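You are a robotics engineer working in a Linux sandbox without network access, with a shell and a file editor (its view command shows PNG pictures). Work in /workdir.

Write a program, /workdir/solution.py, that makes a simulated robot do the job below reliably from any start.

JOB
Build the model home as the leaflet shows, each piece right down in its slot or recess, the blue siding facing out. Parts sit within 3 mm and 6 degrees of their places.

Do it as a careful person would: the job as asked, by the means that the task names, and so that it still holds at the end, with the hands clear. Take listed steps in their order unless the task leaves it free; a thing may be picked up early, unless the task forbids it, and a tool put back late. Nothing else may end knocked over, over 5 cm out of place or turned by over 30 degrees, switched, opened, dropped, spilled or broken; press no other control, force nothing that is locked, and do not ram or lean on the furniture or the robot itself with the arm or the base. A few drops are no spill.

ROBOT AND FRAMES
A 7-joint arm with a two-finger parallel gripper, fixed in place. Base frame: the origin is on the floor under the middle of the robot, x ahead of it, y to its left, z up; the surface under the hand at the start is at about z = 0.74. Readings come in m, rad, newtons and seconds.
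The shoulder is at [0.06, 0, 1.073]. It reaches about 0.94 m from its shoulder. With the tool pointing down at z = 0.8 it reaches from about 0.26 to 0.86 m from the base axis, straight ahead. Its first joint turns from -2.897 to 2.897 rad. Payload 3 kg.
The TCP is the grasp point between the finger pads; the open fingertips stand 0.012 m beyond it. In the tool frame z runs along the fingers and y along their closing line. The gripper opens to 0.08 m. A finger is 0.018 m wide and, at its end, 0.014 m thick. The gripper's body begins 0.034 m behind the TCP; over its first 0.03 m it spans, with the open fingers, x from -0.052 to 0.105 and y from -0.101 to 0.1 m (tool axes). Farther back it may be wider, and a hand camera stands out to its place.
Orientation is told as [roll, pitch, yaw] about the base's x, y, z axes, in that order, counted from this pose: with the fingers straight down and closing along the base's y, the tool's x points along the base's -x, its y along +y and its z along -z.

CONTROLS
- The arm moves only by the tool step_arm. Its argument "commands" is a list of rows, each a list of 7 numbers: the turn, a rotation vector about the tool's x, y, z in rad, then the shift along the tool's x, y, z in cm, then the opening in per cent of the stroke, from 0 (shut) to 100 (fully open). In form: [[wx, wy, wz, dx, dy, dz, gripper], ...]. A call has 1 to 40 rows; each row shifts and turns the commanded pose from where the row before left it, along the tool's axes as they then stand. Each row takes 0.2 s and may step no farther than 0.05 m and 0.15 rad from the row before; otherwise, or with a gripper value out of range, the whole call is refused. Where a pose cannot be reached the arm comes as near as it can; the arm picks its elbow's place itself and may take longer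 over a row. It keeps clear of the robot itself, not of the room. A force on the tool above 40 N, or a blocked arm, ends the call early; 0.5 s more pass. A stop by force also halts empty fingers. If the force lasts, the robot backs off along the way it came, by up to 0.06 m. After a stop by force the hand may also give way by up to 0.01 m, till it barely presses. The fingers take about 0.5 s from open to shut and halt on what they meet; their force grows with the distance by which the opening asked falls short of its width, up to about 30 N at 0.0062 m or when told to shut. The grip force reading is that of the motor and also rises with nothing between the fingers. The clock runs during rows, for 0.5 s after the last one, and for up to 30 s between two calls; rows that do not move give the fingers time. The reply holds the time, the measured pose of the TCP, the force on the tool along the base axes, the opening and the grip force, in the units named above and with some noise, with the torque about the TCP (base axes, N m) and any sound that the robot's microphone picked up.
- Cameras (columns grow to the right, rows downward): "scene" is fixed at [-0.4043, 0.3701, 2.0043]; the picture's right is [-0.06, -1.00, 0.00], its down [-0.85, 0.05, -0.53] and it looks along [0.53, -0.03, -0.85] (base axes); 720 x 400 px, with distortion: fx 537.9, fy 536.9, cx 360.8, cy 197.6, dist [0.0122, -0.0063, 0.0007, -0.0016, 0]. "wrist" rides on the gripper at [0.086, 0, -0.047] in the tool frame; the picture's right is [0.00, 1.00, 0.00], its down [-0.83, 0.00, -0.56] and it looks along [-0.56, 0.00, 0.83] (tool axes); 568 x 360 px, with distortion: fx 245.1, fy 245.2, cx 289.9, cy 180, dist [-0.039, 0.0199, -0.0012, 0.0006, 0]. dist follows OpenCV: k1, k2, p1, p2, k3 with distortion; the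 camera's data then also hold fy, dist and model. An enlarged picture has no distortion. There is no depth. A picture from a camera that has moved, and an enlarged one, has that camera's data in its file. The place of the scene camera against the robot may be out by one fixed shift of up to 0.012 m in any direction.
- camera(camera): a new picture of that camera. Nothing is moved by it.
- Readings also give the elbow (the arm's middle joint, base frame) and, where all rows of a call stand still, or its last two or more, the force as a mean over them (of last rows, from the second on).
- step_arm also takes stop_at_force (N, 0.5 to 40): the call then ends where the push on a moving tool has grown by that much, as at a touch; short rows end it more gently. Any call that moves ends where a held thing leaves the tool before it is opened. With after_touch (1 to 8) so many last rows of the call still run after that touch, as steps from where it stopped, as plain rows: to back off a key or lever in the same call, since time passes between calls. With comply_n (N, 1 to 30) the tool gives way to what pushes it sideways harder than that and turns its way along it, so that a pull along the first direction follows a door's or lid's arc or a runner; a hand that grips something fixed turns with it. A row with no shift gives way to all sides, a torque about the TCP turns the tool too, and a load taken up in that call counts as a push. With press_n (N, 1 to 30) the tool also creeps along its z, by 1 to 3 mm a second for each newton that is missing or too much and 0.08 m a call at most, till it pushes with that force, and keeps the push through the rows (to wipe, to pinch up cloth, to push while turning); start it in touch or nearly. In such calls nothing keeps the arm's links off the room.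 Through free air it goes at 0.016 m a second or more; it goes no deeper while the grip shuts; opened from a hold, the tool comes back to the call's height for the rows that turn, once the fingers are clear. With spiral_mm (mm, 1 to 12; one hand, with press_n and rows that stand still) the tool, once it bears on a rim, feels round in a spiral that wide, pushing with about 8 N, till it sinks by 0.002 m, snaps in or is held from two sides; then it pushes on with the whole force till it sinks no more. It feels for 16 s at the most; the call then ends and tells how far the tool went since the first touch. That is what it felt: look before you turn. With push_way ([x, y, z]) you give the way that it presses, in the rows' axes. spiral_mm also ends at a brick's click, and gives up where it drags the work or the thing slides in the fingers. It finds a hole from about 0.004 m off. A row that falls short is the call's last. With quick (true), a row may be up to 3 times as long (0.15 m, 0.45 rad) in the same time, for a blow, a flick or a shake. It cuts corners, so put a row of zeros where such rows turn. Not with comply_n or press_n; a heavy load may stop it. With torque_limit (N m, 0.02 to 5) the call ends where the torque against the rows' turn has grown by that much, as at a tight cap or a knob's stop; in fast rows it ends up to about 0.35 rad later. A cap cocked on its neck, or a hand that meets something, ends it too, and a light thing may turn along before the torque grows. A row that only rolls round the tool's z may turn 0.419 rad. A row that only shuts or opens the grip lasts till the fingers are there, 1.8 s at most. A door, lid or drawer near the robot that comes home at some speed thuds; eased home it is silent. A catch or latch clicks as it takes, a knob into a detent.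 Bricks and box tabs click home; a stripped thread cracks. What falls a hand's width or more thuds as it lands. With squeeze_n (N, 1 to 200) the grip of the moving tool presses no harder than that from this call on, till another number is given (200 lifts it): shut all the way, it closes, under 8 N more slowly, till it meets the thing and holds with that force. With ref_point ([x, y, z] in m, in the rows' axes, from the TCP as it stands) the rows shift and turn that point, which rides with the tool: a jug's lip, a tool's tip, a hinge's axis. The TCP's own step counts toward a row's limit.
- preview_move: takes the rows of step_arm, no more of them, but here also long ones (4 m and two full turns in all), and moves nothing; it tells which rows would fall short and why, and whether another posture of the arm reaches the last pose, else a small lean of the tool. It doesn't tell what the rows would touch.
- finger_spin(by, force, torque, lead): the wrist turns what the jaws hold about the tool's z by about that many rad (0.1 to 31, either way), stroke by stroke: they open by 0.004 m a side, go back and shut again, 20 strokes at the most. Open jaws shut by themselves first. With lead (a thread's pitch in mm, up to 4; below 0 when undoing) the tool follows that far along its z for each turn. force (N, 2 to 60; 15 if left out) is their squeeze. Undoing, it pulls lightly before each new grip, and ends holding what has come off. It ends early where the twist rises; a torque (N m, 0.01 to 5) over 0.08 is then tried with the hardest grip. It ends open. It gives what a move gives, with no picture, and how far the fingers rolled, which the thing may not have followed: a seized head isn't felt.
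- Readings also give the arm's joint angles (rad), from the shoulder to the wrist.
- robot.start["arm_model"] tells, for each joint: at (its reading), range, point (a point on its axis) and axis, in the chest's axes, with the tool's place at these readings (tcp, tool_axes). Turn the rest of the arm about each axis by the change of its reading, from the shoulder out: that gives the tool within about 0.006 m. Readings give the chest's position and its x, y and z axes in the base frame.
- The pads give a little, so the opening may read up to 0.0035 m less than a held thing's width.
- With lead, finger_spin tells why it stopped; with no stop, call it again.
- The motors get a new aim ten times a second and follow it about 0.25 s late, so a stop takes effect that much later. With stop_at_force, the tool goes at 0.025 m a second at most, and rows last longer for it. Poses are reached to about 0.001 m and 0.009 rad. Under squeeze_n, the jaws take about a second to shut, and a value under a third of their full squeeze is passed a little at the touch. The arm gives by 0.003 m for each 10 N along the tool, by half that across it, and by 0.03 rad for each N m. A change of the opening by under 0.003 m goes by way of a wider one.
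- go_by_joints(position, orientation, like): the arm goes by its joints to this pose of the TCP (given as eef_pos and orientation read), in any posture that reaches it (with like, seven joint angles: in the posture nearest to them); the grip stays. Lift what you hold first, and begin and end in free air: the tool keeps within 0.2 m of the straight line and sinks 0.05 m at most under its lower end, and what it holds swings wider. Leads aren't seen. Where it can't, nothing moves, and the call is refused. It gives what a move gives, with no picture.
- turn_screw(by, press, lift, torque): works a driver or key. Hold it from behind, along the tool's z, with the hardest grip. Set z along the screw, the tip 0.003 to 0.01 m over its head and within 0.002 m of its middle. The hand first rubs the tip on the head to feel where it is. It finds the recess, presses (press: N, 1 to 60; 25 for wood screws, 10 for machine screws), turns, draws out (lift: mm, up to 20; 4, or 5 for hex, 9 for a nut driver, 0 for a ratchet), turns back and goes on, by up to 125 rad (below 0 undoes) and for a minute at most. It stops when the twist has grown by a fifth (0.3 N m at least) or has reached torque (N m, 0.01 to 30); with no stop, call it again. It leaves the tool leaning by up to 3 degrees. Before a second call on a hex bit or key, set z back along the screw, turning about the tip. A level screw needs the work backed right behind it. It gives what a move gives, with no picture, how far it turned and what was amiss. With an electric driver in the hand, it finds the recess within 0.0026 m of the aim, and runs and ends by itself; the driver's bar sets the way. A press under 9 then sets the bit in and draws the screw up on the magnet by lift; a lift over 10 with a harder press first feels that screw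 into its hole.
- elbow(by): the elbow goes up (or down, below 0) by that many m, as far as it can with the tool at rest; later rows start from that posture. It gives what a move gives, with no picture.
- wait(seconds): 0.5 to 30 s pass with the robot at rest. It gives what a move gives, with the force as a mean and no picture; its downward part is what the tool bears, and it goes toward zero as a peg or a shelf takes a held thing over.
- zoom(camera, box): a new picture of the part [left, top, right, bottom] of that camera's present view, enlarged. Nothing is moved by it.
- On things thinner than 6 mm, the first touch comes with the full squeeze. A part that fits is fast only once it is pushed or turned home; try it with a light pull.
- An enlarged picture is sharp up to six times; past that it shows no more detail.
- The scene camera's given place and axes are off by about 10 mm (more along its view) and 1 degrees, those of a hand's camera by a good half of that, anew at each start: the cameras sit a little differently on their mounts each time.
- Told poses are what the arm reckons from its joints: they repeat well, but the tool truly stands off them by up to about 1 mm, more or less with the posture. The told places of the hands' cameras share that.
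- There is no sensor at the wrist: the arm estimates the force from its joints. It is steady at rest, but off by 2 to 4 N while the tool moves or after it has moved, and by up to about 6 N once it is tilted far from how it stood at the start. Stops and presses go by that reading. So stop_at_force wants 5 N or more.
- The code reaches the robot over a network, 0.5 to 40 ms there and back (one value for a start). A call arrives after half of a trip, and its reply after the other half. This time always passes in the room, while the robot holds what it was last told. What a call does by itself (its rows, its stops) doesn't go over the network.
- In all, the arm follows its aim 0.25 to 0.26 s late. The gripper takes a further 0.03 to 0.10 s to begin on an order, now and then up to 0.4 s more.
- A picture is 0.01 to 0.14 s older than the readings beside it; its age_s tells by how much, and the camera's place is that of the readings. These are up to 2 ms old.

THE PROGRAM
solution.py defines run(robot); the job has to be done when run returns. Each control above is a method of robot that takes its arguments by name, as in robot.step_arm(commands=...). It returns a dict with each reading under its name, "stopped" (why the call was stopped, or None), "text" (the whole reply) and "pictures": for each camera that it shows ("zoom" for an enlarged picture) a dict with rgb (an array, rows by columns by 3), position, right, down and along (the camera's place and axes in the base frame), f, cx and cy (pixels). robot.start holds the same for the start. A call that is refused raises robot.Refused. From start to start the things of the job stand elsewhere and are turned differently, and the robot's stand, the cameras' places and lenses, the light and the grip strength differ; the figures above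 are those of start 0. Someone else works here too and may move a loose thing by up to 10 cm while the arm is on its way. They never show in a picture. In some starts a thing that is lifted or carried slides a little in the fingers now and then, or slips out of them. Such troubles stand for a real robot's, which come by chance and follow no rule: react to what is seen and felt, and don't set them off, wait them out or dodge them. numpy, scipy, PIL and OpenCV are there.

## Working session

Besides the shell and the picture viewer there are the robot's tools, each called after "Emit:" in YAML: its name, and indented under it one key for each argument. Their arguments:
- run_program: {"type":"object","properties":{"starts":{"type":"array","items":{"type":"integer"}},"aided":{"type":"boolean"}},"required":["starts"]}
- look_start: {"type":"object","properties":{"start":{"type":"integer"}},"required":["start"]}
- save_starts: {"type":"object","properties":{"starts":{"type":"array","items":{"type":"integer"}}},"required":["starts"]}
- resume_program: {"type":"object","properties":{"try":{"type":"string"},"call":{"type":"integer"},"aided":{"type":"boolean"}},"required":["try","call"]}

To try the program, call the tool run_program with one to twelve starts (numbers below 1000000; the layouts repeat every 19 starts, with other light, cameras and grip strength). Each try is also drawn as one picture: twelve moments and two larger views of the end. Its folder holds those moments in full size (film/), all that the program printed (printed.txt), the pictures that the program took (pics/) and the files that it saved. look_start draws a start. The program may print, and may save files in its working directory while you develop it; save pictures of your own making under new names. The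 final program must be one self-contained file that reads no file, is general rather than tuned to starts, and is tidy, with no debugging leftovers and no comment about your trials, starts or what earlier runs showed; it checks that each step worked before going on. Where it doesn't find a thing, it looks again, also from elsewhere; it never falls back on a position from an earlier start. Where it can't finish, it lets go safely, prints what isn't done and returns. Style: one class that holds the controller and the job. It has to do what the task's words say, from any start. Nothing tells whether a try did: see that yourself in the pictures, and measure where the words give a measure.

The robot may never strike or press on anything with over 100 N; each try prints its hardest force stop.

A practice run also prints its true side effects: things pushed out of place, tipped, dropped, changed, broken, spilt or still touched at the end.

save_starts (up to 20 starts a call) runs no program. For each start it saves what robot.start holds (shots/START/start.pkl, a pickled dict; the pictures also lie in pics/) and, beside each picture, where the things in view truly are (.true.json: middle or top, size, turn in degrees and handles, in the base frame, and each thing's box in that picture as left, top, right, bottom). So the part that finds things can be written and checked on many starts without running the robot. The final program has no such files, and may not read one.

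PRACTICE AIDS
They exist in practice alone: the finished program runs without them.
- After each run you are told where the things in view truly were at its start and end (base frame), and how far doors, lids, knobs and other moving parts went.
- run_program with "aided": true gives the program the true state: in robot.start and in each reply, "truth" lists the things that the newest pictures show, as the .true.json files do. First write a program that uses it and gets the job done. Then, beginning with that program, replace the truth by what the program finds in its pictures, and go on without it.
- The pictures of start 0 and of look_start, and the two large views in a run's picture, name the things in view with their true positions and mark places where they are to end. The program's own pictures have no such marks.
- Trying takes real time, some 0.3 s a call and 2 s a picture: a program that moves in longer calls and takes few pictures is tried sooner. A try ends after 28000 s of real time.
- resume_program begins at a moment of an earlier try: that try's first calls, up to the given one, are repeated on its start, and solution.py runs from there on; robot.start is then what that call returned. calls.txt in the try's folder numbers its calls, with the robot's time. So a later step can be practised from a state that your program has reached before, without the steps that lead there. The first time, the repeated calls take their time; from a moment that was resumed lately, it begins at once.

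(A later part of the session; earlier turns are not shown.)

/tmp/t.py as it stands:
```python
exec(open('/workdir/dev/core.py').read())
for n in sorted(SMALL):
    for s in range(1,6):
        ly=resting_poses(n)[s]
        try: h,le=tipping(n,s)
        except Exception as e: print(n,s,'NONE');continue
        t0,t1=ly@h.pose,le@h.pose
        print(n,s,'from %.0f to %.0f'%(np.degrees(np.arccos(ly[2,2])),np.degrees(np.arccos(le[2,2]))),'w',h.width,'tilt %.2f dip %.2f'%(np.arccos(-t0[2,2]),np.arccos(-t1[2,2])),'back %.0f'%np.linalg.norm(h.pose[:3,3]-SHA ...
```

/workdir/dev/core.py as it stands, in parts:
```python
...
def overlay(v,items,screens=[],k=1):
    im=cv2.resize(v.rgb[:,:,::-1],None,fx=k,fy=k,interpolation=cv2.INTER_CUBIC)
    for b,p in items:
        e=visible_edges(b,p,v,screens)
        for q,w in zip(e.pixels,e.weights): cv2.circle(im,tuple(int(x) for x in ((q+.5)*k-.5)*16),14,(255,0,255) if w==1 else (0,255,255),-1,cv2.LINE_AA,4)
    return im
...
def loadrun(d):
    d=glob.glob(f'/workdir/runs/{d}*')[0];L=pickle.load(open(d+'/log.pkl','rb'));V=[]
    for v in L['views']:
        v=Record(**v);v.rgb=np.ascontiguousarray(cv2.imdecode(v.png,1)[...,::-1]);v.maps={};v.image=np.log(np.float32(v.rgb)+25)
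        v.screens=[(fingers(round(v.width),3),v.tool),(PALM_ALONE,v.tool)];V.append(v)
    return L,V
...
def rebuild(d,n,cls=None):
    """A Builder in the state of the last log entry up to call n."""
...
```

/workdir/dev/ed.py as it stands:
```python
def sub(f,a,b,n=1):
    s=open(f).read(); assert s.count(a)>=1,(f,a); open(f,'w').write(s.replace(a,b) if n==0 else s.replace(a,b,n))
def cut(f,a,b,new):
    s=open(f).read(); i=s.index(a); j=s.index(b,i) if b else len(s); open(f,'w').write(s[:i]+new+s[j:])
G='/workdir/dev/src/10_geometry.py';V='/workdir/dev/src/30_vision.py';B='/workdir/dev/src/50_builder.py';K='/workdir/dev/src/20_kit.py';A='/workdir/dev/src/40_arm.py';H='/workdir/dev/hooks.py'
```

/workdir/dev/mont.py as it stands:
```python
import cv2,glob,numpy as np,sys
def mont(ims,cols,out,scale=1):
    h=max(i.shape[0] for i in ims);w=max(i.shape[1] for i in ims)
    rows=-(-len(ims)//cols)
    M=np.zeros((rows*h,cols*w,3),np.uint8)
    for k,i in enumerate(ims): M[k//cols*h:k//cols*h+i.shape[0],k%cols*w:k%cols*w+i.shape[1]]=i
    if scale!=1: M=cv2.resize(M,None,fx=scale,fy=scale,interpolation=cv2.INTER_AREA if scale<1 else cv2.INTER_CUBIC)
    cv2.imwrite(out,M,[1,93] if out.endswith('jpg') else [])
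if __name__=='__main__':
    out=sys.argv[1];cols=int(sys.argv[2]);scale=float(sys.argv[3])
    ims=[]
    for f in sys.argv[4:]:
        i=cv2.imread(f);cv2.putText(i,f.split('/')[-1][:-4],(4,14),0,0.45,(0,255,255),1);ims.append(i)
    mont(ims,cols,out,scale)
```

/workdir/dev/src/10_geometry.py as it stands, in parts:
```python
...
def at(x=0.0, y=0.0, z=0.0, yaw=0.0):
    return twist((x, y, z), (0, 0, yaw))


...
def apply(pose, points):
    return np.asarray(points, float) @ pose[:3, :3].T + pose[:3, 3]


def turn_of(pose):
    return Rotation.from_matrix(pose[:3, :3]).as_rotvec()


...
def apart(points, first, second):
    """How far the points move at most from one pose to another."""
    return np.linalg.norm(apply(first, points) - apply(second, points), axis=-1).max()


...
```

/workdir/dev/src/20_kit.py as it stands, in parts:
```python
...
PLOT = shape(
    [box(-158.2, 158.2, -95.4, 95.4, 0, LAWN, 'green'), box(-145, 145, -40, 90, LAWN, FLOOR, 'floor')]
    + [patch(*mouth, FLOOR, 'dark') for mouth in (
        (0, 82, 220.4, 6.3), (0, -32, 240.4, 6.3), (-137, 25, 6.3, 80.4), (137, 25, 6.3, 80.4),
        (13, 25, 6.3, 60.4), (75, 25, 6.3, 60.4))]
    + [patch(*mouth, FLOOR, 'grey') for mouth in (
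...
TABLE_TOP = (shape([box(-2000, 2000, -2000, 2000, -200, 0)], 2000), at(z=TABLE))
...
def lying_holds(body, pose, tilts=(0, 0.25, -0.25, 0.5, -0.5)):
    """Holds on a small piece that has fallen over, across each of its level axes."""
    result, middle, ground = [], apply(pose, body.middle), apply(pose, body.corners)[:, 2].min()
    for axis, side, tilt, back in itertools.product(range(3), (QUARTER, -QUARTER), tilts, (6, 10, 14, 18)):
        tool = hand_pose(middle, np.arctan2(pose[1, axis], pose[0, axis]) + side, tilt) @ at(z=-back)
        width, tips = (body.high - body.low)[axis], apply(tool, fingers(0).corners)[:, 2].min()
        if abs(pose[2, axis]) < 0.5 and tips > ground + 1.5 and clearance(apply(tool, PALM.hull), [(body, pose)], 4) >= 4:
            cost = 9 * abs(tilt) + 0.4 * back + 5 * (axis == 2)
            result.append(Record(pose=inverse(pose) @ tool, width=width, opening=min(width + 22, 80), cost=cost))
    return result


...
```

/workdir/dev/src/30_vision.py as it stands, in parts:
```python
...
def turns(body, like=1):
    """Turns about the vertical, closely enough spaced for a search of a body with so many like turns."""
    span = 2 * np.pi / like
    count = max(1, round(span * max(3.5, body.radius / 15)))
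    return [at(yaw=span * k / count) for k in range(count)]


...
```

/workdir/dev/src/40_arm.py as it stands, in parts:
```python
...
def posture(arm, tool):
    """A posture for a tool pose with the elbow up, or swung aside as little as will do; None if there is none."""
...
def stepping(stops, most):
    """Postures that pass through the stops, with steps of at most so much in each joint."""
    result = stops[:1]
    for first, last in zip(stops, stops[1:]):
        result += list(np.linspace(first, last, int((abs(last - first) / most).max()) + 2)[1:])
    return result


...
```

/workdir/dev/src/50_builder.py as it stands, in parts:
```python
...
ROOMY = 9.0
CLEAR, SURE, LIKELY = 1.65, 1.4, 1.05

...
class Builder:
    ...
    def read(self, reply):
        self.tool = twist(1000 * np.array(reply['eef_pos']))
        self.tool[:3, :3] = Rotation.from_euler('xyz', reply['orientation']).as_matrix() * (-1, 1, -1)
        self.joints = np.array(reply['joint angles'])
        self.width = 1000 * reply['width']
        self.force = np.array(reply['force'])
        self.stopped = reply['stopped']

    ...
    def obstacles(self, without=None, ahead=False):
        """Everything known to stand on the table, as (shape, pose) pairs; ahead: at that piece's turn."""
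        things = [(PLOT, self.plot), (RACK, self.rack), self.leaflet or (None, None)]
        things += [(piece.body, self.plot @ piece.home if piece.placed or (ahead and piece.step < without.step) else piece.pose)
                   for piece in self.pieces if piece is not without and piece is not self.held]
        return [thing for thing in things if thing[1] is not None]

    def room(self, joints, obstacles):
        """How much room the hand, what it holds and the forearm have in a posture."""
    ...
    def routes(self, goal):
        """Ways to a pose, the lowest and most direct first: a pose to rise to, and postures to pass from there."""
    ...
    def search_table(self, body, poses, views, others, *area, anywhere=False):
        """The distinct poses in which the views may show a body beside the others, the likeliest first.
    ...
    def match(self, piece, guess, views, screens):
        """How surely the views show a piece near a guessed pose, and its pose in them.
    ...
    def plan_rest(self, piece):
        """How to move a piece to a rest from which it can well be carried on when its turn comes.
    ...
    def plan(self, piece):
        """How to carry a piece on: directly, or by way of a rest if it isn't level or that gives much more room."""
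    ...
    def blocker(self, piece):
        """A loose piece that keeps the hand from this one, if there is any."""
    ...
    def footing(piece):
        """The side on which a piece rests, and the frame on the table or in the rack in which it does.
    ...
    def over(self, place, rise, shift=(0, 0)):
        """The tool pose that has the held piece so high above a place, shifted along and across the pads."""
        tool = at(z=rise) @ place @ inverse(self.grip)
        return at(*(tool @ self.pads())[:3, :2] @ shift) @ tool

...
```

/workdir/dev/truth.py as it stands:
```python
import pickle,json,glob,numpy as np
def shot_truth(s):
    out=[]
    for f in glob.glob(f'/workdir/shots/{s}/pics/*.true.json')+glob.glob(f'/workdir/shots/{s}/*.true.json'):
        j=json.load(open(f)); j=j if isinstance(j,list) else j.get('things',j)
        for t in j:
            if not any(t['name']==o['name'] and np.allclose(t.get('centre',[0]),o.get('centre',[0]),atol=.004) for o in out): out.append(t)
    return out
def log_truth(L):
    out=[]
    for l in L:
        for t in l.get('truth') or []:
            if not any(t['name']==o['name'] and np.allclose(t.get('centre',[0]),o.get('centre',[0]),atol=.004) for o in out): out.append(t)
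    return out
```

```bash
cd /workdir; export OMP_NUM_THREADS=1; python3 - <<'E'
exec(open('/workdir/dev/ed.py').read())
sub(K,"cost = 9 * abs(tilt) + 0.4 * back + 5 * (axis == 2)","cost = 9 * abs(tilt) + 0.4 * back + 5 * (axis == 2) + 15 * abs(pose[2, axis])")
E
python3 /tmp/t.py | grep ' 5 '; cat > /tmp/t3.py <<'E'
exec(open('/workdir/dev/core.py').read())
import time
class D(Builder):
    def note(s,kind,piece,pose,views,info): print('   ',kind,info)
ims=[]
for r,ns,vs in (('015_start72',229,None),('015_start72',235,None),('016_start96',392,2),('016_start102',587,None),('016_start98',608,2),('016_start99',None,2),('016_start101',174,None)):
    L,V=loadrun(r)
    if ns is None: ns=[e['n'] for e in L['log'] if e['kind']=='inspect' and e['name']=='tree'][1]
    B,e,_=rebuild(r,ns,D);es=[x for x in L['log'] if x['n']<=ns and x['views']]
    views=[V[i] for i in es[-1]['views']] if vs is None else [V[x['views'][0]] for x in es[-2:]]
    p=B.pieces[es[-1]['step']];t=time.time()
    g=es[-1]['pose'] if vs is None else B.plot@p.home
    m,pose=B.match(p,g,views,B.obstacles(p));p.pose=pose
    print(r,ns,p.name,'%.2f'%m,'tilt %.0f'%np.degrees(np.arccos(pose[2,2])),'mid',apply(pose,p.body.middle),B.footing(p)[0],B.footing(p)[1] is not None,'%.1fs'%(time.time()-t),[(t_['centre'],t_['tilt']) for t_ in es[-1]['truth'] or [] if t_['name']=='model '+p.name])
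    ims+=[overlay(v,[(p.body,pose)],B.obstacles(p)) for v in views]
mont(ims,4,'/workdir/dev/a.jpg',.6)
E
python3 /tmp/t3.py
```

```text
bathtub 5 from 180 to 107 w 20.0 tilt 0.76 dip 0.52 back 10 palm 7.3 6.5 tips 2.1 14.8 72
bed 5 from 167 to 90 w 32.0 tilt 0.76 dip 0.58 back 14 palm 8.7 5.1 tips 3.5 19.7 64
kitchen counter 5 from 151 to 74 w 66.0 tilt 0.82 dip 0.52 back 18 palm 10.0 4.7 tips 8.7 13.0 80
porch 5 from 180 to 107 w 64.0 tilt 0.82 dip 0.46 back 6 palm 8.6 7.4 tips 7.4 9.2 80
sofa 5 from 161 to 87 w 46.0 tilt 0.82 dip 0.46 back 14 palm 5.9 6.5 tips 4.6 8.3 72
steps 5 from 147 to 78 w 28.0 tilt 0.76 dip 0.46 back 14 palm 7.2 5.5 tips 2.0 7.3 26
tree 5 from 180 to 110 w 21.4 tilt 0.82 dip 0.40 back 6 palm 19.7 8.2 tips 18.4 3.6 80
    examine 0.59 0.62 1.63 1.32 1.31 1.61 1.24 1.04 0.74 1.57
015_start72 229 kitchen counter 1.63 tilt 90 mid [ 626.46 -409.91  747.7 ] 1 True 2.6s [([0.626, -0.41, 0.748], 90)]
    examine 0.92 0.83 1.67 1.22 0.45 1.03 1.18 0.51 0.86 1.59
015_start72 235 kitchen counter 1.67 tilt 90 mid [ 626.47 -409.68  748.49] 1 True 2.3s [([0.626, -0.41, 0.748], 90)]
    examine 0.76 1.44 1.44
016_start96 392 partition 1.44 tilt 11 mid [423.87 471.71 796.87] 0 False 0.8s [([0.425, 0.471, 0.798], 10), ([0.235, 0.787, 0.78], 0)]
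    examine 1.04 1.47 1.46 1.47 1.47 1.46 1.47 0.60 1.52
016_start102 587 tree 1.52 tilt 92 mid [376.26 470.5  765.36] 4 False 2.3s [([0.376, 0.471, 0.765], 91), ([0.715, 0.32, 0.769], 0)]
    examine 0.89 0.77 0.84 0.83 0.99 0.81 0.83 0.94 0.92
016_start98 608 tree 0.99 tilt 89 mid [460.83 241.75 766.11] 2 False 2.4s [([0.098, 0.205, 0.057], 89), ([0.336, 0.374, 0.786], 25)]
    examine 1.65 0.91 0.76 0.73 0.73 0.82 0.73 1.58 1.57
016_start99 602 tree 1.65 tilt 0 mid [540.58 408.97 780.11] 0 False 2.4s [([0.54, 0.41, 0.779], 0), ([0.594, 0.013, 0.769], 0)]
    examine 0.48 0.31 0.63 0.55 0.55 0.63 0.48 0.39 0.31 0.65
016_start101 174 bed 0.65 tilt 96 mid [642.93 250.99 759.69] 1 False 2.8s [([0.649, 0.16, 0.753], 0)]
```

View /workdir/dev/a.jpg

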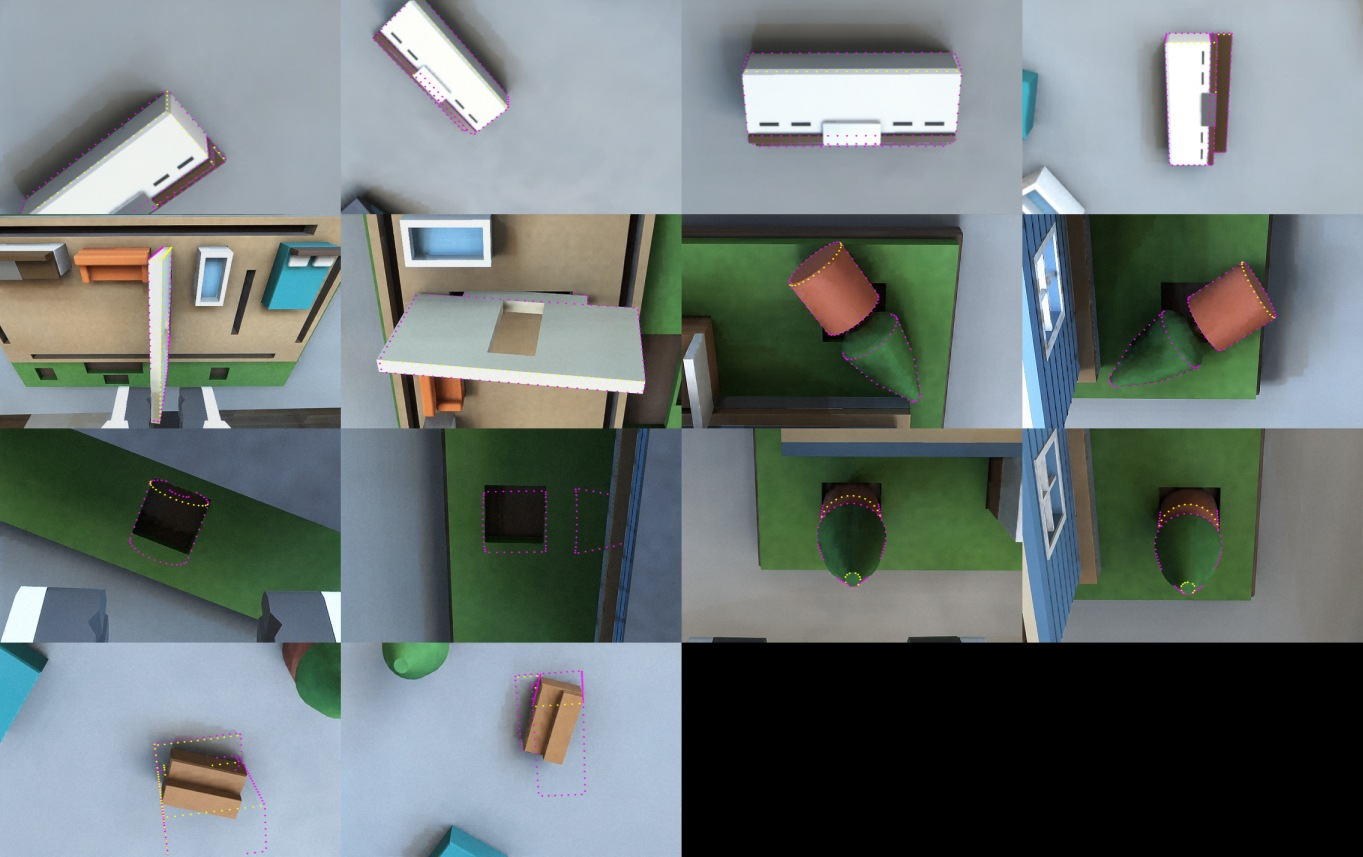

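```bash
cd /workdir; export OMP_NUM_THREADS=1; sed -i 's/CLEAR, SURE, LIKELY = 1.65, 1.4, 1.05/CLEAR, SURE, LIKELY = 1.65, 1.4, 1.15/' dev/src/50_builder.py; cat > /tmp/t3.py <<'E'
exec(open('/workdir/dev/core.py').read())
import time
def show(tag,B,p):
    t=time.time();pl=B.plan(p)
    print(tag,p.name,'merit %.1f'%pl.merit,pl.hold and 'tilt %.2f w %.0f'%(np.arccos(-pl.tools[0][2,2]),pl.hold.width),'rest',None if pl.rest is None else (pl.rest[:3,3],np.degrees(np.arccos(pl.rest[2,2])).round()),pl.hold and 'like %.2f'%np.linalg.norm(turn_of(pl.like)),'%.1fs'%(time.time()-t));return pl
B,e,L=rebuild('015_start62',400);p=B.pieces[11];pl=show('62',B,p);b=B.blocker(p);print('blocker',b and b.name)
if b: print(B.plan_rest(b).merit)
B,e,L=rebuild('015_start86',519);B.held=None;show('86',B,B.pieces[14])
B,e,L=rebuild('015_start64',425);B.held=None;show('64',B,B.pieces[12])
for r,n,st in (('015_start72',235,1),('016_start102',587,13)):
    L,V=loadrun(r);B,e,_=rebuild(r,n);p=B.pieces[st];B.held=None
    p.pose=B.match(p,e['pose'],[V[i] for i in e['views']],B.obstacles(p))[1];pl=show(r,B,p)
    if pl.rest is not None and B.footing(p)[1] is None: p.pose=pl.rest;show('  then',B,p)
B,e,L=rebuild('015_start74',386);p=B.pieces[10];B.held=p;B.opening=0;B.width=12
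B.aim=at(z=18)@B.tool;B.tool=B.aim;B.joints=posture(B.arm,B.aim);goal=B.over(B.plot@p.home,30);obs=B.obstacles()+[TABLE_TOP];t=time.time()
print([(len(s),round(min(B.room(j,obs) for j in stepping(s,.05)))) for _,s in B.routes(goal)],time.time()-t)
L,V=loadrun('016_start95');B,e,_=rebuild('016_start95',406);v=[v for v in V if 406<v.n<421];print([x.n for x in v])
print([apart(np.zeros(3),q,B.plot).round() for q in B.search_table(B.house,turns(PLOT),v[-1:],[B.leaflet],B.plot[:3,3],130)])
E
python3 /tmp/t3.py
```

```text
62 porch merit 0.5 tilt 0.50 w 64 rest (array([673.,  87., 740.]), np.float64(0.0)) like 0.30 2.5s
blocker None
86 tree merit 19.6 tilt 0.17 w 21 rest (array([595.,  22., 740.]), np.float64(0.0)) like 0.00 9.9s
64 steps merit 7.1 tilt 0.00 w 16 rest (array([725.,  -4., 740.]), np.float64(0.0)) like 0.00 1.6s
015_start72 kitchen counter merit -2.6 tilt nan w 66 rest (array([ 522.  , -563.86,  748.2 ]), np.float64(90.0)) like 0.00 1.0s
016_start102 tree merit -3.4 tilt 0.50 w 58 rest (array([653.18,  91.13, 749.81]), np.float64(89.0)) like 0.00 1.3s
  then tree merit -3.4 tilt 0.76 w 21 rest (array([629.92, 117.9 , 742.03]), np.float64(12.0)) like 0.00 1.2s
[(2, -41), (2, -37), (2, -36), (2, -35), (2, -41), (2, -40), (2, -39), (2, -37), (2, -35), (2, -34), (2, -35), (2, -33), (3, -26), (3, -26), (3, -25), (3, -17), (3, -26), (3, -25), (3, -25), (3, -24), (3, -22), (3, -24), (3, -23), (3, -25), (3, -20), (3, -18), (3, -15), (3, -14), (3, -20), (3, -20), (3, -20), (3, -18), (3, -18), (3, -16), (3, -16), (3, -17)] 1.3036408424377441
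[410, 418]
[np.float64(2.0), np.float64(28.0), np.float64(111.0), np.float64(118.0), np.float64(61.0)]/tmp/t3.py:5: RuntimeWarning: invalid value encountered in arccos
  print(tag,p.name,'merit %.1f'%pl.merit,pl.hold and 'tilt %.2f w %.0f'%(np.arccos(-pl.tools[0][2,2]),pl.hold.width),'rest',None if pl.rest is None else (pl.rest[:3,3],np.degrees(np.arccos(pl.rest[2,2])).round()),pl.hold and 'like %.2f'%np.linalg.norm(turn_of(pl.like)),'%.1fs'%(time.time()-t));return pl
```

```bash
cd /workdir; ls; ls dev; wc -l dev/src/*; cat dev/mk.sh; cat dev/hooks.py
```

```text
dev
pics
runs
shots
solution.py
start0
a.jpg
a.png
b.jpg
base.py
c.jpg
cal.pkl
cal12.pkl
core.py
ed.py
fitparts.py
fitplot.py
geo.py
hooks.py
ins.py
m0.jpg
m1.jpg
m2.jpg
m3.jpg
mk.sh
mont.py
n.sh
names.py
ortho.py
s19.jpg
s28.jpg
showlog.py
slides.py
src
src_011
src_015
src_016
stats.py
t1.py
t_cal.py
t_col.py
t_grip.py
t_h.py
t_plan.py
t_search.py
t_slide.py
t_sup.py
truth.py
  264 dev/src/10_geometry.py
  176 dev/src/20_kit.py
  408 dev/src/30_vision.py
   70 dev/src/40_arm.py
  846 dev/src/50_builder.py
 1764 total
cd /workdir; cat dev/src/[0-8]*.py > solution.py
if [ "$1" != final ]; then cat dev/hooks.py >> solution.py; fi
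python3 -m py_compile solution.py && wc -l solution.py; rm -rf __pycache__


# ======== development hooks ========
import pickle, time, traceback, resource
np.set_printoptions(suppress=True, linewidth=200, precision=1)
STRESS = 0
class Spy:
    def __init__(s, robot, out):
        s.robot, s.out, s.start, s.Refused, s.n, s.truth, s.t = robot, out, robot.start, robot.Refused, 0, None, 0
    def __getattr__(s, name):
        def call(**k):
            s.n += 1
            try: r = getattr(s.robot, name)(**k)
            except s.Refused as e:
                s.out.write(f'   #{s.n} {name} REFUSED {e}\n'); raise
            s.truth = r.get('truth', s.truth); s.t = r.get('time', s.t)
            if (r.get('stopped') and 'as much as was asked' not in r['text']) or 'sound' in r.get('text', '') or 'heard' in r.get('text', '') or k.get('spiral_mm'):
                extra = [l[:200] for l in r['text'].split('\n') if l.split(':')[0] not in ('time','eef_pos','orientation','torque','finger_force','joint angles','elbow','chest position','chest axes','truth') and 'joints allow' not in l]
                s.out.write(f'   #{s.n} {name} {extra}\n')
            return r
        return call
class Dev(Builder):
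    def note(s, kind, piece, pose, views, info):
        spy = s.robot; name = 'model ' + (piece.name if piece else 'plot'); body = piece.body if piece else PLOT
        line = f'#{spy.n} t{spy.t:.0f} {kind} {name[6:]} {info}'
        mid = apply(pose, body.middle)
        if views and spy.truth:
            T = [t for t in spy.truth if t['name'] == name]
            if T:
                t = min(T, key=lambda t: np.linalg.norm(1000 * np.array(t['centre']) - mid))
                line += f" vs truth {mid - 1000 * np.array(t['centre'])} yaw {np.degrees(wrap(np.arctan2(pose[1,0],pose[0,0]) - np.radians(t['yaw']))):.1f} tilt {t['tilt']}"
        if kind == 'held':
            d = step_to(s.grip, inverse(views[0].tool) @ pose, s.pads()); line += f' by {d[:3]} {(1e3 * d[3:]).round()}'
        if kind == 'inspect': line += f' off {(inverse(s.plot) @ pose - piece.home)[:3, 3]} {(1e3 * turn_of(inverse(s.plot @ piece.home) @ pose)).round()}'
        if kind == 'plot': line += f' moved {(pose - s.plot)[:3, 3]} {(1e3 * turn_of(pose @ inverse(s.plot))).round()}'
        if kind in ('entry', 'down', 'spiral', 'end'):
            d = step_to(s.plot @ piece.home, pose, s.tool @ s.pads()); line += f' off {d[:3]} {(1e3 * d[3:]).round()}'
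        spy.out.write(line + '\n'); spy.out.flush()
        s.log.append(dict(n=spy.n, kind=kind, name=name[6:], step=piece and piece.step, pose=pose, info=info, truth=spy.truth if views else None, plot=s.plot, rack=s.rack, grip=s.grip, tool=s.tool, aim=s.aim,
            held=s.held and s.held.name, placed=[p.step for p in s.pieces if p.placed], poses=[p.pose for p in s.pieces],
            things=[(p.name, s.plot @ p.home if p.placed else p.pose, p is piece) for p in s.pieces if p is not s.held], views=[v.id for v in views]))
    inject = np.zeros(2)
    def over(s, place, rise, shift=(0, 0)): return super().over(place, rise, np.add(shift, s.inject))
    def insert(s, place, depth, aside, take_aim):
        if STRESS:
            rng = np.random.default_rng(int(abs(s.plot[0, 3]) * 100) + s.robot.n); a = rng.uniform(0, 2 * np.pi)
            s.inject = STRESS * np.array([np.cos(a), np.sin(a) * (0.5 if s.held.name in WALLS else 1)])
            s.robot.out.write(f'#{s.robot.n} t0 inject {s.held.name} {s.inject}\n')
        try: super().insert(place, depth, aside, take_aim)
        finally: s.inject = np.zeros(2)
    def recover(s):
        if s.robot.t > 1500: raise RuntimeError('too long')
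        super().recover()
    def photograph(s, box):
        v = super().photograph(box); v.id = len(s.views)
        s.views.append(Record(id=v.id, n=s.robot.n, truth=s.robot.truth, focal=v.focal, width=v.width, centre=v.centre, reported=v.reported, reading=v.reading,
            png=cv2.imencode('.jpg', v.rgb[..., ::-1], [1, 96, cv2.IMWRITE_JPEG_SAMPLING_FACTOR, cv2.IMWRITE_JPEG_SAMPLING_FACTOR_444])[1]))
        return v
    def dump(s):
        keep = lambda v: {k: x for k, x in vars(s.place_camera(v)).items() if k != 'screens'}
        pickle.dump(dict(log=s.log, views=[keep(v) for v in s.views], mount=s.mount, told_mount=s.told_mount, bias=s.bias, plot=s.plot, white=s.white,
            leaflet=s.leaflet and (vars(s.leaflet[0]), s.leaflet[1]), charts=(s.table_top, s.table_room)), open('log.pkl', 'wb'))
    def persist(s, step, piece):
        try: super().persist(step, piece)
        finally: s.dump()
def run(robot):
    out = open('notes.txt', 'w'); spy = Spy(robot, out); b = Dev(spy); pickle.dump({k: v for k, v in robot.start.items()}, open('start.pkl', 'wb')); b.log, b.views = [], []; t0 = time.time()
    import builtins
    def say(*a): out.write(f'#{spy.n} >>> ' + ' '.join(map(str, a)) + '\n'); builtins.print(*a)
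    globals()['print'] = say
    try: b.build(); b.retire()
    except Exception: say(traceback.format_exc()[-900:])
    finally:
        out.write(f'real {time.time() - t0:.0f}s cpu {time.process_time():.0f}s rss {resource.getrusage(0).ru_maxrss // 1024} sim {spy.t:.0f}s calls {spy.n} pics {len(b.views)} mount {b.mount[:3, 3]} {1e3 * turn_of(b.mount)}\n'); out.close()
        b.dump()
```

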